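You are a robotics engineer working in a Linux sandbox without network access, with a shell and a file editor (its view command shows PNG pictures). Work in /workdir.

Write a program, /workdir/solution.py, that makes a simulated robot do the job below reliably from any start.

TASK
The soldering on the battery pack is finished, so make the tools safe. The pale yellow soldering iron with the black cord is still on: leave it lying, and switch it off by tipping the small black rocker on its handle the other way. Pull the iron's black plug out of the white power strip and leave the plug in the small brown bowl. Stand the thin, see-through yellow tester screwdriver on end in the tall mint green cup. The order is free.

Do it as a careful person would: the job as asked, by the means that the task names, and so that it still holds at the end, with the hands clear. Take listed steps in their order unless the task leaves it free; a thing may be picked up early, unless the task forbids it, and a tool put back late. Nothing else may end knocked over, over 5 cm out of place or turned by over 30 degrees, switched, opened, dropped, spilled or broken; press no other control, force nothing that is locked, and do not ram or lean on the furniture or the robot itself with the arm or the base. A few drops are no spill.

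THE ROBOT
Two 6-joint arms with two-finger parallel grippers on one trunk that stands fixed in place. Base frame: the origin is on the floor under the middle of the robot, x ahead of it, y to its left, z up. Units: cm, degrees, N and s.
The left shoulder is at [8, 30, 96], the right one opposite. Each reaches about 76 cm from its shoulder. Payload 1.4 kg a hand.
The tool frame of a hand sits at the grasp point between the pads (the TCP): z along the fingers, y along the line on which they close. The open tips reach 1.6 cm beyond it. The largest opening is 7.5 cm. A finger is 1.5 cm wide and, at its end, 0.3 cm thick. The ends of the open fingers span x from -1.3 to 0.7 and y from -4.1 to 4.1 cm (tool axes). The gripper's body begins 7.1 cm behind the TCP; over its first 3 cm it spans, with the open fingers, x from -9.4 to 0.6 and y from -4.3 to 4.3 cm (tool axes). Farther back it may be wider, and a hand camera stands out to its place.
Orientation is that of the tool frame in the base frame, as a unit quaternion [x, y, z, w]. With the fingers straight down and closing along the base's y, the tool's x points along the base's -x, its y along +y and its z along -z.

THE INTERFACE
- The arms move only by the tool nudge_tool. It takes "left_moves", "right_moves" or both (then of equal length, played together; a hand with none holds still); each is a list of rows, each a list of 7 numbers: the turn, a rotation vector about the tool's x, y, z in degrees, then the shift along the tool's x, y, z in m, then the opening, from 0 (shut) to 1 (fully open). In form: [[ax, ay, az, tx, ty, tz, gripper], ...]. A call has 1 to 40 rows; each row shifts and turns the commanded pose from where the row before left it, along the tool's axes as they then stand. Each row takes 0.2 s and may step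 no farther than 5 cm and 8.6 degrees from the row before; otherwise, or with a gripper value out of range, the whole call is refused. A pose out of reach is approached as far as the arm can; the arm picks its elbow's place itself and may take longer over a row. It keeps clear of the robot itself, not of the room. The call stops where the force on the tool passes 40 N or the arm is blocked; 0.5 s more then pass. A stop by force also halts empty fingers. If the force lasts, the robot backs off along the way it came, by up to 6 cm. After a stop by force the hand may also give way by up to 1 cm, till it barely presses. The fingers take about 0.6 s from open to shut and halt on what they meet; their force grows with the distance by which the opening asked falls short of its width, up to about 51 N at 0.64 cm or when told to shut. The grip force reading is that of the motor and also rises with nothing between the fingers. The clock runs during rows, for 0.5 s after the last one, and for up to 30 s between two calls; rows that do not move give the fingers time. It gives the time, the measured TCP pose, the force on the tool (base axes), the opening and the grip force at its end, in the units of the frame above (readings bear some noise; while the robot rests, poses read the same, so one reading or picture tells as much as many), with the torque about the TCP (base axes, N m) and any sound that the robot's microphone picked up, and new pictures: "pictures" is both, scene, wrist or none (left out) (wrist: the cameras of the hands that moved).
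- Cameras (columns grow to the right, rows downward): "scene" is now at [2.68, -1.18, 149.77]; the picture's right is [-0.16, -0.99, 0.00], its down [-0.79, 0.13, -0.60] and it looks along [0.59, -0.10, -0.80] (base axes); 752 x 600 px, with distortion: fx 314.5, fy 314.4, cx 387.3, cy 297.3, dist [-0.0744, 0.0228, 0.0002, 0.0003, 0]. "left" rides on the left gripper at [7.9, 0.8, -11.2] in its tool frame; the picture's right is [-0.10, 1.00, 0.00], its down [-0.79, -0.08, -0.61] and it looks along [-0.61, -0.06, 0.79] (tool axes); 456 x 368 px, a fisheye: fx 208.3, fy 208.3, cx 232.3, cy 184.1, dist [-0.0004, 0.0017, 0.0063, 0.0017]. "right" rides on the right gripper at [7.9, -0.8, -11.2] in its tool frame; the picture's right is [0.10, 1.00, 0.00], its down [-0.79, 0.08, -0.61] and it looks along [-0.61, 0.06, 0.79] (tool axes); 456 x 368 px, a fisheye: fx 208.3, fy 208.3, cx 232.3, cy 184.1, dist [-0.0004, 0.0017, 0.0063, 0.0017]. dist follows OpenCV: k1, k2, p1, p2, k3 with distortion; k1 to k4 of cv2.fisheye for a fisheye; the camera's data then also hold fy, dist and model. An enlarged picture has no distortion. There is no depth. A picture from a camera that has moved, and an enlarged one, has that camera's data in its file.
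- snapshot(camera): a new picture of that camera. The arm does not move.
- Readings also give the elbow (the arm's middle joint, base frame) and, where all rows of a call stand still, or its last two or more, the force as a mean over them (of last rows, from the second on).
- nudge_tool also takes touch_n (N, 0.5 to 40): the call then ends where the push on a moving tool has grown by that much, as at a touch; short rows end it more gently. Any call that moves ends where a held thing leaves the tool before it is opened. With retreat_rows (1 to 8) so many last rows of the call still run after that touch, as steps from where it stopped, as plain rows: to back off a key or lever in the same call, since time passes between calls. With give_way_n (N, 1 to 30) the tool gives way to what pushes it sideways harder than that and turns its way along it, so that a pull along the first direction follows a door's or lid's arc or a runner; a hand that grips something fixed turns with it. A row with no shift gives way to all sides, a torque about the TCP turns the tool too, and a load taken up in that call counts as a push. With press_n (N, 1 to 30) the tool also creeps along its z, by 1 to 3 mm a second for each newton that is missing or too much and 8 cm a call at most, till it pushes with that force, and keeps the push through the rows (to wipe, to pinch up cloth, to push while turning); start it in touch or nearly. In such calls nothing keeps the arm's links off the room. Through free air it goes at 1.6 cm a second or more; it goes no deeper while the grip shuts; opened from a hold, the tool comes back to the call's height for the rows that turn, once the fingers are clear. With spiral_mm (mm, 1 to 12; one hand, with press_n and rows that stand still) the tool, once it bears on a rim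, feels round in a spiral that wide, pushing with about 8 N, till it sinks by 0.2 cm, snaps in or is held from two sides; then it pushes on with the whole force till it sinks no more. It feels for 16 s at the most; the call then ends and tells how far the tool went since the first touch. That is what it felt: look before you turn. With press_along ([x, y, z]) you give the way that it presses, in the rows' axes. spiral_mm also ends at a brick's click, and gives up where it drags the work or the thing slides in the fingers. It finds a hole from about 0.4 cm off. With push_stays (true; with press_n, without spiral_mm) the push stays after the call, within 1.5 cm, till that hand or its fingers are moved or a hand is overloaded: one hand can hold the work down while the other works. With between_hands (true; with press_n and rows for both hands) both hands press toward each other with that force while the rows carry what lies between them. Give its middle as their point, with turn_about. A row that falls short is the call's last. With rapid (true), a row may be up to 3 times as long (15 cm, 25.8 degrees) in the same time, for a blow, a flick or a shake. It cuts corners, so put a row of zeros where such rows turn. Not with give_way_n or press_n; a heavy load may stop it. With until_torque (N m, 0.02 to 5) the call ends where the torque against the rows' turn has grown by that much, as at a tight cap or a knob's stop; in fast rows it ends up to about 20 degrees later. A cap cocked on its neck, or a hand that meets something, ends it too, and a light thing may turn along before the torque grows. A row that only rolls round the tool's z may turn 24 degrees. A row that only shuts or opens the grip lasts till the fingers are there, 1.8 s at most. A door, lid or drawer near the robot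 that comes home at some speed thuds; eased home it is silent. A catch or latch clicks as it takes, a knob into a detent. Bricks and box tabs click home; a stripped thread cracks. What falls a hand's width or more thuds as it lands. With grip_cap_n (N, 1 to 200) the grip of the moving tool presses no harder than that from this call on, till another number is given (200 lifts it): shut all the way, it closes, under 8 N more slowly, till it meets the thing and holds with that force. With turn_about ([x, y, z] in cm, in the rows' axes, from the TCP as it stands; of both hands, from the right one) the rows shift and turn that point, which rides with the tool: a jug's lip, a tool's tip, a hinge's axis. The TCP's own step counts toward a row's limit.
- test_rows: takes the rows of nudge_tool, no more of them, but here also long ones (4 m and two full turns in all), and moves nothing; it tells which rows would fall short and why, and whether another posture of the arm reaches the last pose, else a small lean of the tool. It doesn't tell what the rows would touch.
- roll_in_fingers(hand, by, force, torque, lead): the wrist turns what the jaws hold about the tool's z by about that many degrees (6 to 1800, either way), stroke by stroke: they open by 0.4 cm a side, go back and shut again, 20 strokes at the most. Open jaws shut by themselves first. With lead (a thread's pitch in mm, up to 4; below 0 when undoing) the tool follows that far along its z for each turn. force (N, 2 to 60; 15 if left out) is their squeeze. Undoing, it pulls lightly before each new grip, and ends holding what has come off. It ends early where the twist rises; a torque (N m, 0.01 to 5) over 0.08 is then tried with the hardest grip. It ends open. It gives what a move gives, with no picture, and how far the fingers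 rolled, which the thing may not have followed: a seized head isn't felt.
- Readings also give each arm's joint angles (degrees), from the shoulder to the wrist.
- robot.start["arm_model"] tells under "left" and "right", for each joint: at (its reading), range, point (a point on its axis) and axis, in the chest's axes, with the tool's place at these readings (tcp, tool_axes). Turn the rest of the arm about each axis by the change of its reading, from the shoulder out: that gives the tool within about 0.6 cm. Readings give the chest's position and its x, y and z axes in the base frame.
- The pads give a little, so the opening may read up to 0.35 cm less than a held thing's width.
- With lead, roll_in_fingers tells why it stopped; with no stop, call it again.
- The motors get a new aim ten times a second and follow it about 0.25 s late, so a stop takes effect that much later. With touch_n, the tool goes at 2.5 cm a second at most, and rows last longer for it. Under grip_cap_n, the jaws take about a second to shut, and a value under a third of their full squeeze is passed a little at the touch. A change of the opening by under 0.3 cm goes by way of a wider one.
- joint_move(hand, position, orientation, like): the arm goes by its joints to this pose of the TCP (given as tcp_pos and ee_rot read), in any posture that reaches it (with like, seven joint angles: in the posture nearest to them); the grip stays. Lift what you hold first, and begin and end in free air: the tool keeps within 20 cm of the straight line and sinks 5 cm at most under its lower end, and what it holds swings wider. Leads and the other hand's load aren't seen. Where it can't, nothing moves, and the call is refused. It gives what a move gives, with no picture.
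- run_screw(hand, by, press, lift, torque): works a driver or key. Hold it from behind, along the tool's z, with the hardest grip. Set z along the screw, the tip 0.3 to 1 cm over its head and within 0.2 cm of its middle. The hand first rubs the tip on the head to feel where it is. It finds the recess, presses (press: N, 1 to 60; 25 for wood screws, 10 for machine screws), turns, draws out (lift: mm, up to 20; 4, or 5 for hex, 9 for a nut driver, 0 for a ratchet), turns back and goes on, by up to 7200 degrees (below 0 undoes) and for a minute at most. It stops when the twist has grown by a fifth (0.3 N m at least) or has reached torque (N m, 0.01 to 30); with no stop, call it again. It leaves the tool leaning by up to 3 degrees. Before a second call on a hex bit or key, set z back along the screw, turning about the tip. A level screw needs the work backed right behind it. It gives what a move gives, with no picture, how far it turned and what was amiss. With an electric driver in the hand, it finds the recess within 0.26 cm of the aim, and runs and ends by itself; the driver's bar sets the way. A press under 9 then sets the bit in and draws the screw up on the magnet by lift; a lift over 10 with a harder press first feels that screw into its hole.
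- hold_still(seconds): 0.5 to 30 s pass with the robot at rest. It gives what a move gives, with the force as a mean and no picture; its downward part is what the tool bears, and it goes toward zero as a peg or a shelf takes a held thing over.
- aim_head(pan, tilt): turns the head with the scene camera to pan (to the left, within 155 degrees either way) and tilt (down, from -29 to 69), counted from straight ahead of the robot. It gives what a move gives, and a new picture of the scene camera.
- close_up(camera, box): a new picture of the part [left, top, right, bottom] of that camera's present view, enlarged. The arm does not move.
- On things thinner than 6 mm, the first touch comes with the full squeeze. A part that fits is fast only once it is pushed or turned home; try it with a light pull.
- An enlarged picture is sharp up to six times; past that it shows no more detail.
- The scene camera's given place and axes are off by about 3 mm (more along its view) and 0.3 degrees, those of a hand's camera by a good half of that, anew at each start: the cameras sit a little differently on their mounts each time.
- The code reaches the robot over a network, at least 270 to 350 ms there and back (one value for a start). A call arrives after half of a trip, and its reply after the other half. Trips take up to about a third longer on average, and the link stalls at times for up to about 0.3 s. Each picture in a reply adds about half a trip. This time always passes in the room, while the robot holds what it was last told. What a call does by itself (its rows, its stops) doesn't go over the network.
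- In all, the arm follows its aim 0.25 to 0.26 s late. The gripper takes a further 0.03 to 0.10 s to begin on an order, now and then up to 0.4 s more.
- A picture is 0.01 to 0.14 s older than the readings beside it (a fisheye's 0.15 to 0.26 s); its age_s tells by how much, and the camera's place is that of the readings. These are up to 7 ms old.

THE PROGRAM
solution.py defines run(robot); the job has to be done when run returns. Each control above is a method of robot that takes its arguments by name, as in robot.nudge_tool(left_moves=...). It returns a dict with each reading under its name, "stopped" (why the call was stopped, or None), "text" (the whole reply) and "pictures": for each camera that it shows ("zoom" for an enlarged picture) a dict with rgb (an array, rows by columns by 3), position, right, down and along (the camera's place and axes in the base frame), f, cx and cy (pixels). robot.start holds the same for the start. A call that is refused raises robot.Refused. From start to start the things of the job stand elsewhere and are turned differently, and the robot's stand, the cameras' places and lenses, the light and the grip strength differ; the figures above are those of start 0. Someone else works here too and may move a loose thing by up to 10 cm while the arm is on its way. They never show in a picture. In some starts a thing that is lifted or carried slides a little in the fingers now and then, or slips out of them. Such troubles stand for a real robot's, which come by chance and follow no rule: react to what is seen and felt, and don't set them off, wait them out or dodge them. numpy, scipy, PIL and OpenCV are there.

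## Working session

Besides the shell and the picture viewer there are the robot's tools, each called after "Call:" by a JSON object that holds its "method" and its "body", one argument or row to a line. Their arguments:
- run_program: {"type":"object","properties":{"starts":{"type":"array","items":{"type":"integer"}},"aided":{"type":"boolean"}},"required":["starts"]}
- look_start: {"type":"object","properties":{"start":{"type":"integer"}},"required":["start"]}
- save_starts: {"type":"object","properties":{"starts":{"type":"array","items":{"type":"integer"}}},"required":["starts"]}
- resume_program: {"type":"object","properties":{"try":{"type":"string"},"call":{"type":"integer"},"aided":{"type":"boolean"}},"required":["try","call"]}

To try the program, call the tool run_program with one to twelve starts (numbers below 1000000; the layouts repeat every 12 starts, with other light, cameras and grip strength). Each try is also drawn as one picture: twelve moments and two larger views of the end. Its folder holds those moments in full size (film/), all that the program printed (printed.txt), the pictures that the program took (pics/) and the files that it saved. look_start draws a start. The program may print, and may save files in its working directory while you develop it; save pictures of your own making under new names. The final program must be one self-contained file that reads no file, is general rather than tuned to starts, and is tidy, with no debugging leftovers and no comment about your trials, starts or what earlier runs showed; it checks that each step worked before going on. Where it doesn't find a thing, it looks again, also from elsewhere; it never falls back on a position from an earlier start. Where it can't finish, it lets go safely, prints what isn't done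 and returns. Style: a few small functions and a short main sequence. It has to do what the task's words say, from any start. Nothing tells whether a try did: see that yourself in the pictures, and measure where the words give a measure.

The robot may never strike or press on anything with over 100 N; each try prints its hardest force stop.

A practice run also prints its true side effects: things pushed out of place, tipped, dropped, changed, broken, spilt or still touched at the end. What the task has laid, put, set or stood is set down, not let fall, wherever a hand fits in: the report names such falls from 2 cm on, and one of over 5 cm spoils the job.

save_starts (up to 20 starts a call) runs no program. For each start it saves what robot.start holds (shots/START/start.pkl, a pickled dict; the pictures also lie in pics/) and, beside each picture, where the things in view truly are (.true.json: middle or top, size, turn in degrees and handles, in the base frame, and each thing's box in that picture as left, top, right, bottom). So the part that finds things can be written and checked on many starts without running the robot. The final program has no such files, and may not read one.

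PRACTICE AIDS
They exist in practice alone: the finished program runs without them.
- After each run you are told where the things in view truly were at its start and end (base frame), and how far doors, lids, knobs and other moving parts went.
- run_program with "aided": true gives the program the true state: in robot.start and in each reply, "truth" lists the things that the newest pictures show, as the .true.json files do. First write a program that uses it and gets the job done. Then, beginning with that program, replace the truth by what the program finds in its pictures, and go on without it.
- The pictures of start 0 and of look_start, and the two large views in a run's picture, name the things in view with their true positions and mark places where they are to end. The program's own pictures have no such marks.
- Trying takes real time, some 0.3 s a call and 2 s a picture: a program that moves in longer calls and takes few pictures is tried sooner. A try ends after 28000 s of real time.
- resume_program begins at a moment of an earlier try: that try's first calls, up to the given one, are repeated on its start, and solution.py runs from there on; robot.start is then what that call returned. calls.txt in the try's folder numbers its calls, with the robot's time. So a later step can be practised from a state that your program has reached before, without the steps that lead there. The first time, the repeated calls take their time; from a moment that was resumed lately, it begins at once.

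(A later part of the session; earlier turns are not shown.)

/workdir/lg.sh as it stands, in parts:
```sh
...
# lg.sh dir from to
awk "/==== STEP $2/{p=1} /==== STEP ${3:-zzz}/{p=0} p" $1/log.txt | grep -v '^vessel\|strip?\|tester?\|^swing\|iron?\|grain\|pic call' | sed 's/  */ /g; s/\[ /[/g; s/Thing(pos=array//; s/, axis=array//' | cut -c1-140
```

Call:
{"method": "run_program", "body": {
  "starts": [156,157,158,159,160,161,162,163,164,165,166,167],
  "aided": true
}}

```text
start 156: the program ran to its end; ended at 128 s after 62 calls; force stops 0; side effects: none; picture: runs/017_start156/film.png
truly, at the start (base frame, cm): iron switch middle [35.5, -6.4, 77.3], turned to 12.0 degrees (shut -12.0, open 12.0); iron plug middle [69.5, -40.5, 79.6], turned -90.0 degrees; brown scrap bowl middle [61.3, -20.1, 76.4], turned 178.0 degrees; neon mains tester middle [47.3, 8.1, 75.7], turned -85.0 degrees; mint pen cup middle [54.3, -7.7, 79.6], turned 177.0 degrees; white balance wire middle [32.2, 16.5, 79.7]; grey power lead middle [40.9, 24.1, 77.9]; tweezers leg middle [33.7, 28.7, 75.4], turned to -0.0 degrees (shut 0.0, open 5.0); work lamp head middle [56.2, 29.3, 91.9], turned to -0.0 degrees (shut -35.0, open 35.0); red power lead middle [27.5, 16.2, 79.0]; steel tweezers middle [33.7, 30.1, 75.4], turned -69.0 degrees; bare battery pack middle [34.7, 17.4, 77.3], turned -106.0 degrees; battery case lid middle [45.2, 32.2, 76.5], turned 88.0 degrees; glue gun cord middle [44.8, 35.2, 75.1]; soldering iron middle [37.8, -1.7, 76.0], turned -118.0 degrees; solder spool middle [47.5, 24.0, 76.3], turned -90.0 degrees
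truly, at the end (base frame, cm): iron switch middle [35.5, -6.4, 77.3], turned to 12.0 degrees (shut -12.0, open 12.0); iron plug middle [60.8, -20.2, 76.9], turned -29.0 degrees; brown scrap bowl middle [61.1, -20.2, 76.4], turned 178.0 degrees; neon mains tester middle [47.3, 8.1, 75.7], turned -85.0 degrees; mint pen cup middle [54.3, -7.7, 79.6], turned 177.0 degrees; black spare knob middle [41.6, 51.6, 78.5], turned to -0.0 degrees (shut -135.0, open 135.0); grey spare knob middle [41.6, 49.0, 78.5], turned to -0.0 degrees (shut -135.0, open 135.0); test bulb middle [52.1, 55.4, 87.6], turned -88.0 degrees; bulb-limited socket middle [46.2, 54.7, 80.5], turned -88.0 degrees; direct socket middle [46.4, 48.2, 80.5], turned -88.0 degrees; mains test box middle [48.4, 52.2, 79.6], turned -88.0 degrees; finished battery pack middle [40.0, -52.0, 78.6], turned -80.0 degrees; finished battery pack middle [43.0, -65.0, 78.6], turned -104.0 degrees; glue gun plug middle [48.4, 38.7, 75.8], turned -98.0 degrees; steel tweezers middle [33.7, 30.1, 75.4], turned -69.0 degrees; tweezers leg middle [33.7, 28.7, 75.4], turned to -0.0 degrees (shut 0.0, open 5.0)
truly, parts that move: iron switch turns from -12 (shut) to 12 (open) degrees: 12 at the start, 12 to 12 on the way, 12 at the end; tweezers leg turns from 0 (shut) to 5 (open) degrees: -0 at the start, -0 to -0 on the way, -0 at the end; work lamp head turns from -35 (shut) to 35 (open) degrees: -0 at the start, -0 to -0 on the way, -0 at the end; grey spare knob turns from -135 (shut) to 135 (open) degrees: -0 at the start, -0 to -0 on the way, -0 at the end; black spare knob turns from -135 (shut) to 135 (open) degrees: -0 at the start, -0 to -0 on the way, -0 at the end; power strip switch turns from -12 (shut) to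 12 (open) degrees: 12 at the start, 12 to 12 on the way, 12 at the end; glue gun trigger turns from 0 (shut) to 20 (open) degrees: -0 at the start, -0 to -0 on the way, -0 at the end
unplug: test slip
Not done: switching the iron off
Done: leaving its plug in the bowl
Not done: standing the tester in the cup

start 157: the program ran to its end; ended at 263 s after 125 calls; force stops 0; side effects: none; picture: runs/017_start157/film.png
truly, at the start (base frame, cm): iron switch middle [30.5, -6.4, 77.3], turned to 12.0 degrees (shut -12.0, open 12.0); iron plug middle [64.5, -40.5, 79.6], turned -90.0 degrees; brown scrap bowl middle [57.7, -29.6, 76.4], turned -137.0 degrees; neon mains tester middle [41.3, 9.4, 75.7], turned -81.0 degrees; mint pen cup middle [46.7, -10.6, 79.6], turned 135.0 degrees; work lamp head middle [51.2, 29.3, 91.9], turned to -0.0 degrees (shut -35.0, open 35.0); yellow balance wire middle [27.8, 19.0, 79.5]; grey power lead middle [35.9, 24.1, 77.9]; white balance wire middle [27.2, 16.5, 79.7]; steel tweezers middle [28.7, 30.1, 75.4], turned -69.0 degrees; tweezers leg middle [28.7, 28.7, 75.4], turned to -0.0 degrees (shut 0.0, open 5.0); solder wire middle [41.3, 24.2, 78.0]; red power lead middle [22.5, 16.2, 79.0]; battery case lid middle [40.2, 32.2, 76.5], turned 88.0 degrees; bare battery pack middle [29.7, 17.4, 77.3], turned -106.0 degrees; pink wire offcut middle [37.1, 25.0, 75.1]
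truly, at the end (base frame, cm): iron switch middle [30.5, -6.4, 77.3], turned to 12.0 degrees (shut -12.0, open 12.0); iron plug middle [60.5, -32.7, 75.8], turned 15.0 degrees; brown scrap bowl middle [54.7, -29.5, 76.4], turned -144.0 degrees; neon mains tester middle [41.3, 9.4, 75.7], turned -81.0 degrees; mint pen cup middle [46.7, -10.6, 79.6], turned 135.0 degrees; test bulb middle [47.1, 55.4, 87.6], turned -88.0 degrees; black spare knob middle [36.6, 51.6, 78.5], turned to -0.0 degrees (shut -135.0, open 135.0); grey spare knob middle [36.6, 49.0, 78.5], turned to -0.0 degrees (shut -135.0, open 135.0); bulb-limited socket middle [41.2, 54.7, 80.5], turned -88.0 degrees; direct socket middle [41.4, 48.2, 80.5], turned -88.0 degrees; mains test box middle [43.4, 52.2, 79.6], turned -88.0 degrees; finished battery pack middle [35.0, -52.0, 78.6], turned -80.0 degrees; 5 volt power module middle [58.5, 54.7, 90.2], turned -90.0 degrees; finished battery pack middle [38.0, -65.0, 78.6], turned -104.0 degrees; glue gun plug middle [43.4, 38.7, 75.8], turned -98.0 degrees; glue gun cord middle [39.8, 35.2, 75.1]
truly, parts that move: iron switch turns from -12 (shut) to 12 (open) degrees: 12 at the start, 12 to 12 on the way, 12 at the end; work lamp head turns from -35 (shut) to 35 (open) degrees: -0 at the start, -0 to -0 on the way, -0 at the end; tweezers leg turns from 0 (shut) to 5 (open) degrees: -0 at the start, -0 to -0 on the way, -0 at the end; black spare knob turns from -135 (shut) to 135 (open) degrees: -0 at the start, -0 to -0 on the way, -0 at the end; grey spare knob turns from -135 (shut) to 135 (open) degrees: -0 at the start, -0 to -0 on the way, -0 at the end; power strip switch turns from -12 (shut) to 12 (open) degrees: 12 at the start,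 12 to 12 on the way, 12 at the end
unplug: it slipped out of the fingers
unplug: the fingers missed it
unplug: the fingers missed it
unplug: the fingers missed it
unplug: test slip
Not done: switching the iron off
Not done: leaving its plug in the bowl
Not done: standing the tester in the cup

start 158: the program ran to its end; ended at 134 s after 62 calls; force stops 0; side effects: none; picture: runs/017_start158/film.png
truly, at the start (base frame, cm): iron switch middle [35.5, -6.4, 77.3], turned to 12.0 degrees (shut -12.0, open 12.0); iron plug middle [69.5, -40.5, 79.6], turned -90.0 degrees; brown scrap bowl middle [55.2, -32.5, 76.4], turned 74.0 degrees; neon mains tester middle [46.3, 9.4, 75.7], turned -81.0 degrees; mint pen cup middle [55.0, -11.6, 79.6], turned 162.0 degrees; yellow balance wire middle [32.8, 19.0, 79.5]; white balance wire middle [32.2, 16.5, 79.7]; grey power lead middle [40.9, 24.1, 77.9]; red power lead middle [27.5, 16.2, 79.0]; tweezers leg middle [33.7, 28.7, 75.4], turned to -0.0 degrees (shut 0.0, open 5.0); steel tweezers middle [33.7, 30.1, 75.4], turned -69.0 degrees; work lamp head middle [56.2, 29.3, 91.9], turned to -0.0 degrees (shut -35.0, open 35.0); bare battery pack middle [34.7, 17.4, 77.3], turned -106.0 degrees; solder wire middle [46.3, 24.2, 78.0]; pink wire offcut middle [42.1, 25.0, 75.1]; battery case lid middle [45.2, 32.2, 76.5], turned 88.0 degrees
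truly, at the end (base frame, cm): iron switch middle [35.5, -6.4, 77.3], turned to 12.0 degrees (shut -12.0, open 12.0); iron plug middle [53.5, -31.0, 77.2], turned -125.0 degrees; brown scrap bowl middle [52.9, -32.2, 76.4], turned 75.0 degrees; neon mains tester middle [46.3, 9.4, 75.7], turned -81.0 degrees; mint pen cup middle [55.0, -11.6, 79.6], turned 162.0 degrees; black spare knob middle [41.6, 51.6, 78.5], turned to -0.0 degrees (shut -135.0, open 135.0); grey spare knob middle [41.6, 49.0, 78.5], turned to -0.0 degrees (shut -135.0, open 135.0); test bulb middle [52.1, 55.4, 87.6], turned -88.0 degrees; bulb-limited socket middle [46.2, 54.7, 80.5], turned -88.0 degrees; direct socket middle [46.4, 48.2, 80.5], turned -88.0 degrees; mains test box middle [48.4, 52.2, 79.6], turned -88.0 degrees; finished battery pack middle [40.0, -52.0, 78.6], turned -80.0 degrees; steel tweezers middle [33.7, 30.1, 75.4], turned -69.0 degrees; tweezers leg middle [33.7, 28.7, 75.4], turned to -0.0 degrees (shut 0.0, open 5.0); glue gun plug middle [48.4, 38.7, 75.8], turned -98.0 degrees; glue gun cord middle [44.8, 35.2, 75.1]
truly, parts that move: iron switch turns from -12 (shut) to 12 (open) degrees: 12 at the start, 12 to 12 on the way, 12 at the end; tweezers leg turns from 0 (shut) to 5 (open) degrees: -0 at the start, -0 to -0 on the way, -0 at the end; work lamp head turns from -35 (shut) to 35 (open) degrees: -0 at the start, -0 to -0 on the way, -0 at the end; black spare knob turns from -135 (shut) to 135 (open) degrees: -0 at the start, -0 to -0 on the way, -0 at the end; grey spare knob turns from -135 (shut) to 135 (open) degrees: -0 at the start, -0 to -0 on the way, -0 at the end; power strip switch turns from -12 (shut) to 12 (open) degrees: 12 at the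 start, 12 to 12 on the way, 12 at the end
unplug: test slip
Not done: switching the iron off
Done: leaving its plug in the bowl
Not done: standing the tester in the cup

start 159: the program ran to its end; ended at 230 s after 105 calls; force stops 1, the hardest at 40 N; side effects: none; picture: runs/017_start159/film.png
truly, at the start (base frame, cm): iron switch middle [35.5, -6.4, 77.3], turned to 12.0 degrees (shut -12.0, open 12.0); iron plug middle [69.5, -40.5, 79.6], turned -90.0 degrees; brown scrap bowl middle [69.2, -29.9, 76.4], turned -33.0 degrees; neon mains tester middle [46.3, 9.4, 75.7], turned -81.0 degrees; mint pen cup middle [54.5, -17.6, 79.6], turned -63.0 degrees; work lamp head middle [56.2, 29.3, 91.9], turned to -0.0 degrees (shut -35.0, open 35.0); grey power lead middle [40.9, 24.1, 77.9]; tweezers leg middle [33.7, 28.7, 75.4], turned to -0.0 degrees (shut 0.0, open 5.0); steel tweezers middle [33.7, 30.1, 75.4], turned -69.0 degrees; red power lead middle [27.5, 16.2, 79.0]; bare battery pack middle [34.7, 17.4, 77.3], turned -106.0 degrees; battery case lid middle [45.2, 32.2, 76.5], turned 88.0 degrees; glue gun cord middle [44.8, 35.2, 75.1]; soldering iron middle [37.8, -1.7, 76.0], turned -118.0 degrees; solder spool middle [47.5, 24.0, 76.3], turned -90.0 degrees; direct socket middle [46.4, 48.2, 80.5], turned -88.0 degrees
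truly, at the end (base frame, cm): iron switch middle [35.4, -6.4, 77.3], turned to 12.0 degrees (shut -12.0, open 12.0); iron plug middle [69.8, -28.5, 76.8], turned -173.0 degrees; brown scrap bowl middle [69.0, -28.0, 76.4], turned -24.0 degrees; neon mains tester middle [46.3, 9.4, 75.7], turned -81.0 degrees; mint pen cup middle [54.5, -17.6, 79.6], turned -63.0 degrees; black spare knob middle [41.6, 51.6, 78.5], turned to -0.0 degrees (shut -135.0, open 135.0); grey spare knob middle [41.6, 49.0, 78.5], turned to -0.0 degrees (shut -135.0, open 135.0); test bulb middle [52.1, 55.4, 87.6], turned -88.0 degrees; direct socket middle [46.4, 48.2, 80.5], turned -88.0 degrees; bulb-limited socket middle [46.2, 54.7, 80.5], turned -88.0 degrees; mains test box middle [48.4, 52.2, 79.6], turned -88.0 degrees; steel tweezers middle [33.7, 30.1, 75.4], turned -69.0 degrees; tweezers leg middle [33.7, 28.7, 75.4], turned to -0.0 degrees (shut 0.0, open 5.0); glue gun cord middle [44.8, 35.2, 75.1]; glue gun plug middle [48.4, 38.7, 75.8], turned -98.0 degrees; finished battery pack middle [40.0, -52.0, 78.6], turned -80.0 degrees
truly, parts that move: iron switch turns from -12 (shut) to 12 (open) degrees: 12 at the start, 12 to 12 on the way, 12 at the end; work lamp head turns from -35 (shut) to 35 (open) degrees: -0 at the start, -0 to -0 on the way, -0 at the end; tweezers leg turns from 0 (shut) to 5 (open) degrees: -0 at the start, -0 to -0 on the way, -0 at the end; grey spare knob turns from -135 (shut) to 135 (open) degrees: -0 at the start, -0 to -0 on the way, -0 at the end; black spare knob turns from -135 (shut) to 135 (open) degrees: -0 at the start, -0 to -0 on the way, -0 at the end; power strip switch turns from -12 (shut) to 12 (open) degrees: 12 at the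 start, 12 to 12 on the way, 12 at the end; glue gun trigger turns from 0 (shut) to 20 (open) degrees: -0 at the start, -0 to -0 on the way, -0 at the end
unplug: test slip
unplug: the hand was stopped
unplug: the hand was stopped
Not done: switching the iron off
Done: leaving its plug in the bowl
Not done: standing the tester in the cup

start 160: the program ran to its end; ended at 123 s after 59 calls; force stops 0; side effects: none; picture: runs/017_start160/film.png
truly, at the start (base frame, cm): iron switch middle [35.5, -1.4, 77.3], turned to 12.0 degrees (shut -12.0, open 12.0); iron plug middle [69.5, -35.5, 79.6], turned -90.0 degrees; brown scrap bowl middle [67.6, -21.4, 76.4], turned 12.0 degrees; neon mains tester middle [46.3, 14.4, 75.7], turned -81.0 degrees; mint pen cup middle [56.2, -2.5, 79.6], turned 158.0 degrees; red power lead middle [27.5, 21.2, 79.0]; grey power lead middle [40.9, 29.1, 77.9]; bare battery pack middle [34.7, 22.4, 77.3], turned -106.0 degrees; tweezers leg middle [33.7, 33.7, 75.4], turned to -0.0 degrees (shut 0.0, open 5.0); work lamp head middle [56.2, 34.3, 91.9], turned to -0.0 degrees (shut -35.0, open 35.0); steel tweezers middle [33.7, 35.1, 75.4], turned -69.0 degrees; solder spool middle [47.5, 29.0, 76.3], turned -90.0 degrees; battery case lid middle [45.2, 37.2, 76.5], turned 88.0 degrees; glue gun cord middle [44.8, 40.2, 75.1]; soldering iron middle [37.8, 3.3, 76.0], turned -118.0 degrees; red half case middle [40.0, -37.8, 76.0], turned -87.0 degrees
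truly, at the end (base frame, cm): iron switch middle [35.5, -1.4, 77.3], turned to 12.0 degrees (shut -12.0, open 12.0); iron plug middle [68.1, -20.4, 76.9], turned -52.0 degrees; brown scrap bowl middle [67.0, -21.7, 76.4], turned 3.0 degrees; neon mains tester middle [46.3, 14.4, 75.7], turned -81.0 degrees; mint pen cup middle [56.2, -2.5, 79.6], turned 158.0 degrees; grey spare knob middle [41.6, 54.0, 78.5], turned to -0.0 degrees (shut -135.0, open 135.0); black spare knob middle [41.6, 56.6, 78.5], turned to -0.0 degrees (shut -135.0, open 135.0); direct socket middle [46.4, 53.2, 80.5], turned -88.0 degrees; test bulb middle [52.1, 60.4, 87.6], turned -88.0 degrees; bulb-limited socket middle [46.2, 59.7, 80.5], turned -88.0 degrees; steel tweezers middle [33.7, 35.1, 75.4], turned -69.0 degrees; tweezers leg middle [33.7, 33.7, 75.4], turned to -0.0 degrees (shut 0.0, open 5.0); mains test box middle [48.4, 57.2, 79.6], turned -88.0 degrees; glue gun cord middle [44.8, 40.2, 75.1]; glue gun plug middle [48.4, 43.7, 75.8], turned -98.0 degrees; work lamp head middle [56.2, 34.3, 91.9], turned to -0.0 degrees (shut -35.0, open 35.0)
truly, parts that move: iron switch turns from -12 (shut) to 12 (open) degrees: 12 at the start, 12 to 12 on the way, 12 at the end; tweezers leg turns from 0 (shut) to 5 (open) degrees: -0 at the start, -0 to -0 on the way, -0 at the end; work lamp head turns from -35 (shut) to 35 (open) degrees: -0 at the start, -0 to -0 on the way, -0 at the end; grey spare knob turns from -135 (shut) to 135 (open) degrees: -0 at the start, -0 to -0 on the way, -0 at the end; black spare knob turns from -135 (shut) to 135 (open) degrees: -0 at the start, -0 to -0 on the way, -0 at the end; power strip switch turns from -12 (shut) to 12 (open) degrees: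 12 at the start, 12 to 12 on the way, 12 at the end; glue gun trigger turns from 0 (shut) to 20 (open) degrees: -0 at the start, -0 to -0 on the way, -0 at the end
unplug: test slip
Not done: switching the iron off
Done: leaving its plug in the bowl
Not done: standing the tester in the cup

start 161: the program ran to its end; ended at 129 s after 61 calls; force stops 0; side effects: none; picture: runs/017_start161/film.png
truly, at the start (base frame, cm): iron switch middle [35.5, -6.4, 77.3], turned to 12.0 degrees (shut -12.0, open 12.0); iron plug middle [69.5, -40.5, 79.6], turned -90.0 degrees; brown scrap bowl middle [56.8, -24.0, 76.4], turned -58.0 degrees; neon mains tester middle [46.3, 9.4, 75.7], turned -81.0 degrees; mint pen cup middle [59.8, -11.5, 79.6], turned 122.0 degrees; white balance wire middle [32.2, 16.5, 79.7]; work lamp head middle [56.2, 29.3, 91.9], turned to -0.0 degrees (shut -35.0, open 35.0); grey power lead middle [40.9, 24.1, 77.9]; tweezers leg middle [33.7, 28.7, 75.4], turned to -0.0 degrees (shut 0.0, open 5.0); red power lead middle [27.5, 16.2, 79.0]; steel tweezers middle [33.7, 30.1, 75.4], turned -69.0 degrees; bare battery pack middle [34.7, 17.4, 77.3], turned -106.0 degrees; battery case lid middle [45.2, 32.2, 76.5], turned 88.0 degrees; glue gun cord middle [44.8, 35.2, 75.1]; solder spool middle [47.5, 24.0, 76.3], turned -90.0 degrees; grey spare knob middle [41.6, 49.0, 78.5], turned to -0.0 degrees (shut -135.0, open 135.0)
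truly, at the end (base frame, cm): iron switch middle [35.5, -6.4, 77.3], turned to 12.0 degrees (shut -12.0, open 12.0); iron plug middle [56.2, -24.8, 76.7], turned -48.0 degrees; brown scrap bowl middle [56.4, -24.0, 76.4], turned -60.0 degrees; neon mains tester middle [46.3, 9.4, 75.7], turned -81.0 degrees; mint pen cup middle [59.8, -11.5, 79.6], turned 122.0 degrees; black spare knob middle [41.6, 51.6, 78.5], turned to -0.0 degrees (shut -135.0, open 135.0); grey spare knob middle [41.6, 49.0, 78.5], turned to -0.0 degrees (shut -135.0, open 135.0); test bulb middle [52.1, 55.4, 87.6], turned -88.0 degrees; bulb-limited socket middle [46.2, 54.7, 80.5], turned -88.0 degrees; direct socket middle [46.4, 48.2, 80.5], turned -88.0 degrees; mains test box middle [48.4, 52.2, 79.6], turned -88.0 degrees; finished battery pack middle [40.0, -52.0, 78.6], turned -80.0 degrees; steel tweezers middle [33.7, 30.1, 75.4], turned -69.0 degrees; glue gun plug middle [48.4, 38.7, 75.8], turned -98.0 degrees; tweezers leg middle [33.7, 28.7, 75.4], turned to -0.0 degrees (shut 0.0, open 5.0); glue gun cord middle [44.8, 35.2, 75.1]
truly, parts that move: iron switch turns from -12 (shut) to 12 (open) degrees: 12 at the start, 12 to 12 on the way, 12 at the end; work lamp head turns from -35 (shut) to 35 (open) degrees: -0 at the start, -0 to -0 on the way, -0 at the end; tweezers leg turns from 0 (shut) to 5 (open) degrees: -0 at the start, -0 to -0 on the way, -0 at the end; grey spare knob turns from -135 (shut) to 135 (open) degrees: -0 at the start, -0 to -0 on the way, -0 at the end; black spare knob turns from -135 (shut) to 135 (open) degrees: -0 at the start, -0 to -0 on the way, -0 at the end; power strip switch turns from -12 (shut) to 12 (open) degrees: 12 at the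 start, 12 to 12 on the way, 12 at the end; glue gun trigger turns from 0 (shut) to 20 (open) degrees: -0 at the start, -0 to -0 on the way, -0 at the end
unplug: test slip
Not done: switching the iron off
Done: leaving its plug in the bowl
Not done: standing the tester in the cup

start 162: the program ran to its end; ended at 287 s after 129 calls; force stops 0; side effects: scrap bowl was pushed out of place; picture: runs/017_start162/film.png
truly, at the start (base frame, cm): iron switch middle [40.5, -11.4, 77.3], turned to 12.0 degrees (shut -12.0, open 12.0); iron plug middle [74.5, -45.5, 79.6], turned -90.0 degrees; brown scrap bowl middle [74.0, -36.5, 76.4], turned 86.0 degrees; neon mains tester middle [53.3, 5.5, 75.7], turned -84.0 degrees; mint pen cup middle [61.6, -22.5, 79.6], turned 85.0 degrees; tweezers leg middle [38.7, 23.7, 75.4], turned to -0.0 degrees (shut 0.0, open 5.0); steel tweezers middle [38.7, 25.1, 75.4], turned -69.0 degrees; red power lead middle [32.5, 11.2, 79.0]; grey power lead middle [45.9, 19.1, 77.9]; bare battery pack middle [39.7, 12.4, 77.3], turned -106.0 degrees; grey spare knob middle [46.6, 44.0, 78.5], turned to -0.0 degrees (shut -135.0, open 135.0); work lamp head middle [61.2, 24.4, 91.9], turned to -0.0 degrees (shut -35.0, open 35.0); red half case middle [45.0, -47.8, 76.0], turned -87.0 degrees; direct socket middle [51.4, 43.2, 80.5], turned -88.0 degrees; black spare knob middle [46.5, 46.6, 78.5], turned to -0.0 degrees (shut -135.0, open 135.0); battery case lid middle [50.2, 27.2, 76.5], turned 88.0 degrees
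truly, at the end (base frame, cm): iron switch middle [40.4, -11.4, 77.3], turned to 12.0 degrees (shut -12.0, open 12.0); iron plug middle [71.4, -30.8, 77.4], turned -141.0 degrees; brown scrap bowl middle [73.1, -30.9, 76.4], turned 93.0 degrees; neon mains tester middle [53.3, 5.5, 75.7], turned -84.0 degrees; mint pen cup middle [61.6, -22.5, 79.6], turned 85.0 degrees; black spare knob middle [46.5, 46.6, 78.5], turned to -0.0 degrees (shut -135.0, open 135.0); grey spare knob middle [46.6, 44.0, 78.5], turned to -0.0 degrees (shut -135.0, open 135.0); bulb-limited socket middle [51.2, 49.7, 80.5], turned -88.0 degrees; test bulb middle [57.0, 50.4, 87.6], turned -88.0 degrees; direct socket middle [51.4, 43.2, 80.5], turned -88.0 degrees; finished battery pack middle [45.0, -57.0, 78.6], turned -80.0 degrees; mains test box middle [53.4, 47.2, 79.6], turned -88.0 degrees; red half case middle [45.0, -47.8, 76.0], turned -87.0 degrees; finished battery pack middle [48.0, -70.0, 78.6], turned -104.0 degrees; tweezers leg middle [38.7, 23.7, 75.4], turned to -0.0 degrees (shut 0.0, open 5.0); steel tweezers middle [38.7, 25.1, 75.4], turned -69.0 degrees
truly, parts that move: iron switch turns from -12 (shut) to 12 (open) degrees: 12 at the start, 12 to 12 on the way, 12 at the end; tweezers leg turns from 0 (shut) to 5 (open) degrees: -0 at the start, -0 to -0 on the way, -0 at the end; grey spare knob turns from -135 (shut) to 135 (open) degrees: -0 at the start, -0 to -0 on the way, -0 at the end; work lamp head turns from -35 (shut) to 35 (open) degrees: -0 at the start, -0 to -0 on the way, -0 at the end; black spare knob turns from -135 (shut) to 135 (open) degrees: -0 at the start, -0 to -0 on the way, -0 at the end; power strip switch turns from -12 (shut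) to 12 (open) degrees: 12 at the start, 12 to 12 on the way, 12 at the end; glue gun trigger turns from 0 (shut) to 20 (open) degrees: -0 at the start, -0 to -0 on the way, -0 at the end
unplug: test slip
unplug: the hand was stopped
unplug: the hand was stopped
unplug: the fingers missed it
Not done: switching the iron off
Done: leaving its plug in the bowl
Not done: standing the tester in the cup

start 163: the program ran to its end; ended at 127 s after 61 calls; force stops 0; side effects: none; picture: runs/017_start163/film.png
truly, at the start (base frame, cm): iron switch middle [40.5, -11.4, 77.3], turned to 12.0 degrees (shut -12.0, open 12.0); iron plug middle [74.5, -45.5, 79.6], turned -90.0 degrees; brown scrap bowl middle [63.7, -31.9, 76.4], turned -37.0 degrees; neon mains tester middle [51.3, 4.4, 75.7], turned -81.0 degrees; mint pen cup middle [59.7, -11.4, 79.6], turned 86.0 degrees; tweezers leg middle [38.7, 23.7, 75.4], turned to -0.0 degrees (shut 0.0, open 5.0); steel tweezers middle [38.7, 25.1, 75.4], turned -69.0 degrees; red power lead middle [32.5, 11.2, 79.0]; grey power lead middle [45.9, 19.1, 77.9]; grey spare knob middle [46.6, 44.0, 78.5], turned to -0.0 degrees (shut -135.0, open 135.0); bare battery pack middle [39.7, 12.4, 77.3], turned -106.0 degrees; soldering iron middle [42.8, -6.7, 76.0], turned -118.0 degrees; work lamp head middle [61.2, 24.3, 91.9], turned to -0.0 degrees (shut -35.0, open 35.0); direct socket middle [51.4, 43.2, 80.5], turned -88.0 degrees; battery case lid middle [50.2, 27.2, 76.5], turned 88.0 degrees; glue gun cord middle [49.8, 30.2, 75.1]
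truly, at the end (base frame, cm): iron switch middle [40.4, -11.4, 77.3], turned to 12.0 degrees (shut -12.0, open 12.0); iron plug middle [63.5, -32.5, 76.7], turned -53.0 degrees; brown scrap bowl middle [63.2, -31.9, 76.4], turned -37.0 degrees; neon mains tester middle [51.3, 4.4, 75.7], turned -81.0 degrees; mint pen cup middle [59.7, -11.4, 79.6], turned 86.0 degrees; black spare knob middle [46.6, 46.6, 78.5], turned to -0.0 degrees (shut -135.0, open 135.0); grey spare knob middle [46.6, 44.0, 78.5], turned to -0.0 degrees (shut -135.0, open 135.0); bulb-limited socket middle [51.2, 49.7, 80.5], turned -88.0 degrees; test bulb middle [57.1, 50.4, 87.6], turned -88.0 degrees; direct socket middle [51.4, 43.2, 80.5], turned -88.0 degrees; mains test box middle [53.4, 47.2, 79.6], turned -88.0 degrees; finished battery pack middle [45.0, -57.0, 78.6], turned -80.0 degrees; red half case middle [45.0, -47.8, 76.0], turned -87.0 degrees; tweezers leg middle [38.7, 23.7, 75.4], turned to -0.0 degrees (shut 0.0, open 5.0); steel tweezers middle [38.7, 25.1, 75.4], turned -69.0 degrees; finished battery pack middle [48.0, -70.0, 78.6], turned -104.0 degrees
truly, parts that move: iron switch turns from -12 (shut) to 12 (open) degrees: 12 at the start, 12 to 12 on the way, 12 at the end; tweezers leg turns from 0 (shut) to 5 (open) degrees: -0 at the start, -0 to -0 on the way, -0 at the end; grey spare knob turns from -135 (shut) to 135 (open) degrees: -0 at the start, -0 to -0 on the way, -0 at the end; work lamp head turns from -35 (shut) to 35 (open) degrees: -0 at the start, -0 to -0 on the way, -0 at the end; black spare knob turns from -135 (shut) to 135 (open) degrees: -0 at the start, -0 to -0 on the way, -0 at the end; power strip switch turns from -12 (shut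) to 12 (open) degrees: 12 at the start, 12 to 12 on the way, 12 at the end; glue gun trigger turns from 0 (shut) to 20 (open) degrees: -0 at the start, -0 to -0 on the way, -0 at the end
unplug: test slip
Not done: switching the iron off
Done: leaving its plug in the bowl
Not done: standing the tester in the cup

start 164: the program ran to its end; ended at 250 s after 112 calls; force stops 0; side effects: none; picture: runs/017_start164/film.png
truly, at the start (base frame, cm): iron switch middle [30.5, -6.4, 77.3], turned to 12.0 degrees (shut -12.0, open 12.0); iron plug middle [64.5, -40.5, 79.6], turned -90.0 degrees; brown scrap bowl middle [59.2, -27.6, 76.4], turned -4.0 degrees; neon mains tester middle [41.3, 9.4, 75.7], turned -81.0 degrees; mint pen cup middle [54.0, -15.7, 79.6], turned -93.0 degrees; work lamp head middle [51.2, 29.4, 91.9], turned to -0.0 degrees (shut -35.0, open 35.0); yellow balance wire middle [27.8, 19.0, 79.5]; grey power lead middle [35.9, 24.1, 77.9]; white balance wire middle [27.2, 16.5, 79.7]; steel tweezers middle [28.7, 30.1, 75.4], turned -69.0 degrees; tweezers leg middle [28.7, 28.7, 75.4], turned to -0.0 degrees (shut 0.0, open 5.0); solder wire middle [41.3, 24.2, 78.0]; red power lead middle [22.5, 16.2, 79.0]; bare battery pack middle [29.7, 17.4, 77.3], turned -106.0 degrees; battery case lid middle [40.2, 32.2, 76.5], turned 88.0 degrees; pink wire offcut middle [37.1, 25.0, 75.1]
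truly, at the end (base frame, cm): iron switch middle [30.5, -6.4, 77.3], turned to 12.0 degrees (shut -12.0, open 12.0); iron plug middle [66.4, -35.1, 77.8], turned -80.0 degrees; brown scrap bowl middle [59.2, -27.6, 76.4], turned -4.0 degrees; neon mains tester middle [41.3, 9.4, 75.7], turned -81.0 degrees; mint pen cup middle [54.0, -15.7, 79.6], turned -93.0 degrees; test bulb middle [47.0, 55.4, 87.6], turned -88.0 degrees; black spare knob middle [36.5, 51.6, 78.5], turned to -0.0 degrees (shut -135.0, open 135.0); grey spare knob middle [36.6, 49.0, 78.5], turned to -0.0 degrees (shut -135.0, open 135.0); bulb-limited socket middle [41.2, 54.7, 80.5], turned -88.0 degrees; direct socket middle [41.4, 48.2, 80.5], turned -88.0 degrees; mains test box middle [43.4, 52.2, 79.6], turned -88.0 degrees; finished battery pack middle [35.0, -52.0, 78.6], turned -80.0 degrees; finished battery pack middle [38.0, -65.0, 78.6], turned -104.0 degrees; 5 volt power module middle [58.4, 54.7, 90.2], turned -90.0 degrees; glue gun plug middle [43.4, 38.7, 75.8], turned -98.0 degrees; glue gun cord middle [39.8, 35.2, 75.1]
truly, parts that move: iron switch turns from -12 (shut) to 12 (open) degrees: 12 at the start, 12 to 12 on the way, 12 at the end; work lamp head turns from -35 (shut) to 35 (open) degrees: -0 at the start, -0 to -0 on the way, -0 at the end; tweezers leg turns from 0 (shut) to 5 (open) degrees: -0 at the start, -0 to -0 on the way, -0 at the end; black spare knob turns from -135 (shut) to 135 (open) degrees: -0 at the start, -0 to -0 on the way, -0 at the end; grey spare knob turns from -135 (shut) to 135 (open) degrees: -0 at the start, -0 to -0 on the way, -0 at the end; power strip switch turns from -12 (shut) to 12 (open) degrees: 12 at the start, 12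 to 12 on the way, 12 at the end
unplug: test slip
unplug: the hand was stopped
unplug: the hand was stopped
unplug: the hand was stopped
unplug: the hand was stopped
Not done: switching the iron off
Not done: leaving its plug in the bowl
Not done: standing the tester in the cup

start 165: the program ran to its end; ended at 140 s after 64 calls; force stops 0; side effects: none; picture: runs/017_start165/film.png
truly, at the start (base frame, cm): iron switch middle [40.5, -6.4, 77.3], turned to 12.0 degrees (shut -12.0, open 12.0); iron plug middle [74.5, -40.5, 79.6], turned -90.0 degrees; brown scrap bowl middle [58.7, -32.1, 76.4], turned 178.0 degrees; neon mains tester middle [51.3, 9.4, 75.7], turned -81.0 degrees; mint pen cup middle [63.6, -7.8, 79.6], turned -137.0 degrees; white balance wire middle [37.2, 16.5, 79.7]; red power lead middle [32.5, 16.2, 79.0]; tweezers leg middle [38.7, 28.7, 75.4], turned to -0.0 degrees (shut 0.0, open 5.0); steel tweezers middle [38.7, 30.1, 75.4], turned -69.0 degrees; grey power lead middle [45.9, 24.1, 77.9]; bare battery pack middle [39.7, 17.4, 77.3], turned -106.0 degrees; work lamp head middle [61.2, 29.3, 91.9], turned to -0.0 degrees (shut -35.0, open 35.0); pink wire offcut middle [47.1, 25.0, 75.1]; solder wire middle [51.3, 24.2, 78.0]; battery case lid middle [50.2, 32.2, 76.5], turned 88.0 degrees; soldering iron middle [42.8, -1.7, 76.0], turned -118.0 degrees
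truly, at the end (base frame, cm): iron switch middle [40.5, -6.4, 77.3], turned to 12.0 degrees (shut -12.0, open 12.0); iron plug middle [57.5, -32.5, 77.0], turned 6.0 degrees; brown scrap bowl middle [58.1, -31.9, 76.4], turned -180.0 degrees; neon mains tester middle [51.3, 9.4, 75.7], turned -81.0 degrees; mint pen cup middle [63.6, -7.8, 79.6], turned -137.0 degrees; black spare knob middle [46.6, 51.6, 78.5], turned to -0.0 degrees (shut -135.0, open 135.0); grey spare knob middle [46.6, 49.0, 78.5], turned to -0.0 degrees (shut -135.0, open 135.0); bulb-limited socket middle [51.2, 54.7, 80.5], turned -88.0 degrees; direct socket middle [51.4, 48.2, 80.5], turned -88.0 degrees; test bulb middle [57.1, 55.4, 87.6], turned -88.0 degrees; mains test box middle [53.4, 52.2, 79.6], turned -88.0 degrees; finished battery pack middle [45.0, -52.0, 78.6], turned -80.0 degrees; tweezers leg middle [38.7, 28.7, 75.4], turned to -0.0 degrees (shut 0.0, open 5.0); steel tweezers middle [38.7, 30.1, 75.4], turned -69.0 degrees; glue gun cord middle [49.8, 35.2, 75.1]; glue gun plug middle [53.4, 38.7, 75.8], turned -98.0 degrees
truly, parts that move: iron switch turns from -12 (shut) to 12 (open) degrees: 12 at the start, 12 to 12 on the way, 12 at the end; tweezers leg turns from 0 (shut) to 5 (open) degrees: -0 at the start, -0 to -0 on the way, -0 at the end; work lamp head turns from -35 (shut) to 35 (open) degrees: -0 at the start, -0 to -0 on the way, -0 at the end; black spare knob turns from -135 (shut) to 135 (open) degrees: -0 at the start, -0 to -0 on the way, -0 at the end; grey spare knob turns from -135 (shut) to 135 (open) degrees: -0 at the start, -0 to -0 on the way, -0 at the end; power strip switch turns from -12 (shut) to 12 (open) degrees: 12 at the start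, 12 to 12 on the way, 12 at the end; glue gun trigger turns from 0 (shut) to 20 (open) degrees: -0 at the start, -0 to -0 on the way, -0 at the end
unplug: test slip
Not done: switching the iron off
Done: leaving its plug in the bowl
Not done: standing the tester in the cup

start 166: the program ran to its end; ended at 130 s after 64 calls; force stops 0; side effects: none; picture: runs/017_start166/film.png
truly, at the start (base frame, cm): iron switch middle [35.5, -6.4, 77.3], turned to 12.0 degrees (shut -12.0, open 12.0); iron plug middle [69.5, -40.5, 79.6], turned -90.0 degrees; brown scrap bowl middle [64.9, -31.5, 76.4], turned -159.0 degrees; neon mains tester middle [47.8, 6.8, 75.7], turned -99.0 degrees; mint pen cup middle [57.1, -7.8, 79.6], turned -88.0 degrees; yellow balance wire middle [32.8, 19.0, 79.5]; white balance wire middle [32.2, 16.5, 79.7]; red power lead middle [27.5, 16.2, 79.0]; grey power lead middle [40.9, 24.1, 77.9]; tweezers leg middle [33.7, 28.7, 75.4], turned to -0.0 degrees (shut 0.0, open 5.0); steel tweezers middle [33.7, 30.1, 75.4], turned -69.0 degrees; work lamp head middle [56.2, 29.3, 91.9], turned to -0.0 degrees (shut -35.0, open 35.0); bare battery pack middle [34.7, 17.4, 77.3], turned -106.0 degrees; solder wire middle [46.3, 24.2, 78.0]; pink wire offcut middle [42.1, 25.0, 75.1]; battery case lid middle [45.2, 32.2, 76.5], turned 88.0 degrees
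truly, at the end (base frame, cm): iron switch middle [35.5, -6.4, 77.3], turned to 12.0 degrees (shut -12.0, open 12.0); iron plug middle [62.8, -30.2, 77.1], turned -43.0 degrees; brown scrap bowl middle [63.7, -31.7, 76.4], turned -171.0 degrees; neon mains tester middle [47.8, 6.8, 75.7], turned -99.0 degrees; mint pen cup middle [57.1, -7.8, 79.6], turned -88.0 degrees; black spare knob middle [41.6, 51.6, 78.5], turned to -0.0 degrees (shut -135.0, open 135.0); grey spare knob middle [41.6, 49.0, 78.5], turned to -0.0 degrees (shut -135.0, open 135.0); test bulb middle [52.1, 55.4, 87.6], turned -88.0 degrees; bulb-limited socket middle [46.2, 54.7, 80.5], turned -88.0 degrees; direct socket middle [46.4, 48.2, 80.5], turned -88.0 degrees; mains test box middle [48.4, 52.2, 79.6], turned -88.0 degrees; finished battery pack middle [40.0, -52.0, 78.6], turned -80.0 degrees; finished battery pack middle [43.0, -65.0, 78.6], turned -104.0 degrees; glue gun plug middle [48.4, 38.7, 75.8], turned -98.0 degrees; steel tweezers middle [33.7, 30.1, 75.4], turned -69.0 degrees; tweezers leg middle [33.7, 28.7, 75.4], turned to -0.0 degrees (shut 0.0, open 5.0)
truly, parts that move: iron switch turns from -12 (shut) to 12 (open) degrees: 12 at the start, 12 to 12 on the way, 12 at the end; tweezers leg turns from 0 (shut) to 5 (open) degrees: -0 at the start, -0 to -0 on the way, -0 at the end; work lamp head turns from -35 (shut) to 35 (open) degrees: -0 at the start, -0 to -0 on the way, -0 at the end; black spare knob turns from -135 (shut) to 135 (open) degrees: -0 at the start, -0 to -0 on the way, -0 at the end; grey spare knob turns from -135 (shut) to 135 (open) degrees: -0 at the start, -0 to -0 on the way, -0 at the end; power strip switch turns from -12 (shut)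 to 12 (open) degrees: 12 at the start, 12 to 12 on the way, 12 at the end
unplug: test slip
Not done: switching the iron off
Done: leaving its plug in the bowl
Not done: standing the tester in the cup

start 167: the program ran to its end; ended at 180 s after 83 calls; force stops 1, the hardest at 40 N; side effects: none; picture: runs/017_start167/film.png
truly, at the start (base frame, cm): iron switch middle [35.5, -1.4, 77.3], turned to 12.0 degrees (shut -12.0, open 12.0); iron plug middle [69.5, -35.5, 79.6], turned -90.0 degrees; brown scrap bowl middle [55.4, -17.9, 76.4], turned -161.0 degrees; neon mains tester middle [47.6, 14.3, 75.7], turned -89.0 degrees; mint pen cup middle [62.0, -2.2, 79.6], turned -2.0 degrees; yellow balance wire middle [32.8, 24.0, 79.5]; white balance wire middle [32.2, 21.5, 79.7]; red power lead middle [27.5, 21.2, 79.0]; grey power lead middle [40.9, 29.1, 77.9]; bare battery pack middle [34.7, 22.4, 77.3], turned -106.0 degrees; tweezers leg middle [33.7, 33.7, 75.4], turned to -0.0 degrees (shut 0.0, open 5.0); steel tweezers middle [33.7, 35.1, 75.4], turned -69.0 degrees; work lamp head middle [56.2, 34.3, 91.9], turned to -0.0 degrees (shut -35.0, open 35.0); solder wire middle [46.3, 29.2, 78.0]; pink wire offcut middle [42.1, 30.0, 75.1]; solder spool middle [47.5, 29.0, 76.3], turned -90.0 degrees
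truly, at the end (base frame, cm): iron switch middle [35.5, -1.4, 77.3], turned to 12.0 degrees (shut -12.0, open 12.0); iron plug middle [54.9, -17.5, 76.4], turned -110.0 degrees; brown scrap bowl middle [55.3, -17.9, 76.4], turned -162.0 degrees; neon mains tester middle [47.6, 14.3, 75.7], turned -89.0 degrees; mint pen cup middle [62.0, -2.2, 79.6], turned -2.0 degrees; grey spare knob middle [41.6, 54.0, 78.5], turned to -0.0 degrees (shut -135.0, open 135.0); black spare knob middle [41.6, 56.6, 78.5], turned to -0.0 degrees (shut -135.0, open 135.0); direct socket middle [46.4, 53.2, 80.5], turned -88.0 degrees; test bulb middle [52.1, 60.4, 87.6], turned -88.0 degrees; bulb-limited socket middle [46.2, 59.7, 80.5], turned -88.0 degrees; steel tweezers middle [33.7, 35.1, 75.4], turned -69.0 degrees; tweezers leg middle [33.7, 33.7, 75.4], turned to -0.0 degrees (shut 0.0, open 5.0); mains test box middle [48.4, 57.2, 79.6], turned -88.0 degrees; finished battery pack middle [43.0, -60.0, 78.6], turned -104.0 degrees; finished battery pack middle [40.0, -47.0, 78.6], turned -80.0 degrees; glue gun cord middle [44.8, 40.2, 75.1]
truly, parts that move: iron switch turns from -12 (shut) to 12 (open) degrees: 12 at the start, 12 to 12 on the way, 12 at the end; tweezers leg turns from 0 (shut) to 5 (open) degrees: -0 at the start, -0 to -0 on the way, -0 at the end; work lamp head turns from -35 (shut) to 35 (open) degrees: -0 at the start, -0 to -0 on the way, -0 at the end; grey spare knob turns from -135 (shut) to 135 (open) degrees: -0 at the start, -0 to -0 on the way, -0 at the end; black spare knob turns from -135 (shut) to 135 (open) degrees: -0 at the start, -0 to -0 on the way, -0 at the end; power strip switch turns from -12 (shut) to 12 (open) degrees: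 12 at the start, 12 to 12 on the way, 12 at the end
unplug: test slip
unplug: the hand was stopped
Not done: switching the iron off
Done: leaving its plug in the bowl
Not done: standing the tester in the cup
```

```bash
cd /workdir && for n in 157 162 164 159 167; do echo "## $n"; grep 'STEP\|SETBACK\|TRUE plug\|TRUE bowl\|FALLEN\|^best\|stopped in\|pop\|out of reach' runs/017_start$n/log.txt | sed 's/  */ /g; s/\[ /[/g; s/Thing(pos=array//; s/, axis=array//; s/^\(best right \[[^]]*\] [^ ]* [^ ]*\) \[[^]]*\]/\1/; s/\(TRUE [a-z]* ([^)]*)\).*/\1/' | cut -c1-130 | awk 'NR>5' | head -26; done
```

```text
## 157
best right [64.82 -41.43 79.82] 0.0 36.0 2.0 0.18
best right [64.88 -41.43 79.83] 0.0 34.0 2.0 0.17
 mv 42.5 r 22 [64.75 -41.48 86.43] F [1.5 -0.3 -0.6] w 0.0 stopped in row 18 (right hand): the held thing left the tool; the comma
SETBACK unplug it slipped out of the fingers
 TRUE plug (64.5, -40.0, 81.0, -92.0, 14)
==== STEP unplug 1
FALLEN None
best right [66.22 -41.71 79.8 ] 0.0 38.0 2.0 0.19
best right [66.22 -41.71 79.8 ] 0.0 38.0 2.0 0.19
best right [66.22 -41.71 79.8 ] 0.0 38.0 2.0 0.19
 TRUE plug (65.0, -40.4, 81.1, -102.0, 25)
SETBACK unplug the fingers missed it
 TRUE plug (66.1, -36.6, 79.2, 92.0, 102)
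==== STEP unplug 2
FALLEN ([68.89, -38.41, 76.3 ])([0.37, -0.93, -0. ]))
best right [68.42 -38.07 76.78] -36.0 40.0 1.29 1.44
 TRUE plug (65.8, -36.6, 79.3, 122.0, 91)
 mv 138.0 r 5 [69.69 -38.93 77.6 ] F [-1.4 0.5 0.9] w 0.0 stopped in row 5 (right hand): the arm was blocked (hand on something ou
 TRUE plug (65.4, -34.9, 78.1, 35.0, 110)
SETBACK unplug the fingers missed it
==== STEP unplug 3
FALLEN ([67.15, -36.31, 76.3 ])([0.51, -0.86, 0. ]))
best right [66.72 -35.93 76.78] -42.0 40.0 1.33 0.45
 TRUE plug (65.5, -34.7, 77.6, 27.0, 119)
 TRUE plug (64.7, -34.1, 76.0, 48.0, 103)
 TRUE bowl (56.5, -29.9, 76.4, -142.0, 0)
## 162
best right [74.03 -46.29 79.48] -27.0 60.0 2.0 1.65
best right [74.03 -46.29 79.48] -27.0 60.0 2.0 1.65
 mv 43.0 r 22 [73.58 -46.18 86.77] F [2. -0.2 -1.9] w 2.62 heard: pop
SETBACK unplug test slip
 TRUE plug (74.2, -40.6, 79.1, -94.0, 4)
==== STEP unplug 1
FALLEN ([76.82, -43.09, 76.3 ])([0.96, -0.28, 0. ]))
best right [76.04 -43. 77.16] -6.0 60.0 0.42 2.37
 TRUE plug (75.0, -40.3, 79.0, -85.0, 2)
 mv 93.0 r 5 [78.01 -43.46 80.36] F [-6.8 1.5 1.9] w 4.22 stopped in row 5 (right hand): the arm was blocked (hand on something ou
SETBACK unplug the hand was stopped
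 TRUE plug (75.8, -41.3, 78.7, -92.0, 36)
==== STEP unplug 2
FALLEN ([78.45, -43.77, 76.3 ])([0.72, -0.7 , -0. ]))
best right [77.75 -43.36 77.66] -30.0 65.0 0.73 4.69
 TRUE plug (76.1, -40.4, 77.7, -75.0, 66)
 TRUE bowl (73.8, -34.7, 77.0, 88.0, 12)
 mv 143.1 r 4 [79.45 -43.13 80.99] F [-9.5 2.4 3. ] w 4.22 stopped in row 4 (right hand): the arm was blocked (hand on something o
SETBACK unplug the hand was stopped
 TRUE plug (77.6, -39.9, 76.8, -112.0, 68)
 TRUE bowl (75.2, -32.5, 76.4, 110.0, 0)
==== STEP unplug 3
FALLEN ([77.75, -41.12, 76.3 ])([0.55, -0.83, -0. ]))
best right [77.08 -40.73 77.16] -30.0 60.0 0.31 2.72
 TRUE plug (76.6, -38.4, 76.5, -77.0, 76)
 TRUE bowl (74.3, -32.0, 76.4, 99.0, 0)
## 164
best right [64.39 -40.78 79.83] 0.0 34.0 2.0 0.17
best right [64.39 -40.78 79.83] 0.0 34.0 2.0 0.17
 mv 43.0 r 22 [64.25 -40.6 88.2 ] F [-3.8 1.3 -1.9] w 2.18 heard: pop
SETBACK unplug test slip
 TRUE plug (66.4, -35.1, 77.8, -80.0, 2)
==== STEP unplug 1
FALLEN ([67.38, -35.96, 76.3 ])([0.8, -0.6, -0. ]))
best right [66.89 -35.8 76.83] -18.0 35.0 2.0 0.52
 mv 91.5 r 4 [66.39 -36.08 79.88] F [3.4 1.5 2.8] w 4.2 stopped in row 4 (right hand): the arm was blocked (hand on something outs
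SETBACK unplug the hand was stopped
==== STEP unplug 2
FALLEN ([67.35, -35.94, 76.3 ])([0.81, -0.59, -0. ]))
best right [66.86 -35.79 76.83] -18.0 35.0 2.0 0.5
 mv 137.7 r 4 [66.88 -35.91 79.77] F [-15.7 1.8 3.1] w 4.2 stopped in row 4 (right hand): the arm was blocked (hand on something o
SETBACK unplug the hand was stopped
==== STEP unplug 3
FALLEN ([67.5 , -35.98, 76.3 ])([0.78, -0.62, -0. ]))
best right [67.01 -35.82 76.83] -18.0 35.0 1.87 0.62
 mv 182.7 r 4 [66.68 -36.04 79.89] F [5.1 1.5 3. ] w 4.2 stopped in row 4 (right hand): the arm was blocked (hand on something out
SETBACK unplug the hand was stopped
==== STEP unplug 4
FALLEN ([67.38, -35.97, 76.3 ])([0.81, -0.59, -0. ]))
best right [66.87 -35.86 76.83] -12.0 35.0 2.0 0.84
 mv 232.3 r 4 [67.17 -35.99 79.98] F [3.9 0.6 2.6] w 4.2 stopped in row 4 (right hand): the arm was blocked (hand on something out
SETBACK unplug the hand was stopped
## 159
best right [69.86 -40.82 79.65] -24.0 50.0 2.0 1.45
best right [69.93 -40.99 79.71] 0.0 46.0 0.81 0.23
 TRUE plug (69.5, -40.4, 79.6, -87.0, 3)
 mv 48.6 r 22 [69.65 -40.82 87.18] F [4.2 0.1 -2.4] w 2.22 heard: pop
SETBACK unplug test slip
 TRUE plug (70.8, -35.5, 77.9, -79.0, 23)
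==== STEP unplug 1
FALLEN ([73.03, -36.69, 76.3 ])([0.82, -0.57, 0. ]))
best right [72.39 -36.32 76.57] -30.0 55.0 1.15 0.03
 TRUE plug (71.7, -34.0, 76.9, -96.0, 64)
 TRUE bowl (69.1, -28.2, 76.4, -22.0, 0)
 mv 95.7 r 5 [74.46 -36.04 78.91] F [-2.8 -0.3 0.8] w 4.22 stopped in row 5 (right hand): the force on the tool passed its limit a
SETBACK unplug the hand was stopped
==== STEP unplug 2
FALLEN ([72.87, -34.86, 76.3 ])([0.13, -0.99, 0. ]))
best right [72.23 -34.49 76.57] -30.0 55.0 1.31 3.15
 mv 146.0 r 3 [73.87 -34.38 78.49] F [3.2 0.3 -0.5] w 4.22 stopped in row 3 (right hand): the arm was blocked; the commanded pose 
SETBACK unplug the hand was stopped
 TRUE plug (74.3, -33.9, 76.2, -127.0, 86)
==== STEP unplug 3
FALLEN ([74.87, -33.95, 76.3 ])([-0.6, -0.8, 0. ]))
best right [74.14 -34.03 76.9 ] 6.0 55.0 0.64 3.29
 TRUE plug (75.1, -33.7, 76.2, -31.0, 94)
 TRUE bowl (68.8, -28.1, 76.4, -24.0, 0)
best right [68.88 -28.16 78.42] 9.0 44.24 2.0 0.38
 TRUE plug (70.4, -29.1, 84.3, 145.0, 83)
## 167
best right [69.39 -35.58 79.76] 0.0 42.0 2.0 0.21
best right [69.39 -35.58 79.76] 0.0 42.0 2.0 0.21
 mv 45.3 r 22 [69.17 -35.7 88. ] F [-4.1 0. -2.6] w 2.18 heard: pop
SETBACK unplug test slip
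 TRUE plug (67.8, -29.7, 77.2, -89.0, 44)
==== STEP unplug 1
FALLEN ([67.76, -29.83, 76.3 ])([0.97, -0.24, -0. ]))
best right [67.19 -29.71 76.78] -12.0 40.0 2.0 0.0
 mv 93.4 r 4 [68.59 -29.55 78.15] F [0.3 -0.3 1.8] w 4.21 stopped in row 3 (right hand): the force on the tool passed its limit at
SETBACK unplug the hand was stopped
==== STEP unplug 2
FALLEN ([67.79, -29.86, 76.3 ])([0.97, -0.23, -0. ]))
best right [67.28 -29.76 76.83] -12.0 35.0 2.0 0.0
 TRUE plug (67.5, -29.9, 77.2, -110.0, 47)
best right [54.8 -17.61 78.58] -20.0 20.0 2.0 0.36
 TRUE plug (55.8, -18.3, 85.4, -119.0, 62)
 TRUE plug (54.4, -17.4, 77.7, -118.0, 62)
 TRUE plug (55.1, -17.4, 76.4, -113.0, 80)
 TRUE plug (54.9, -17.5, 76.4, -110.0, 82)
```

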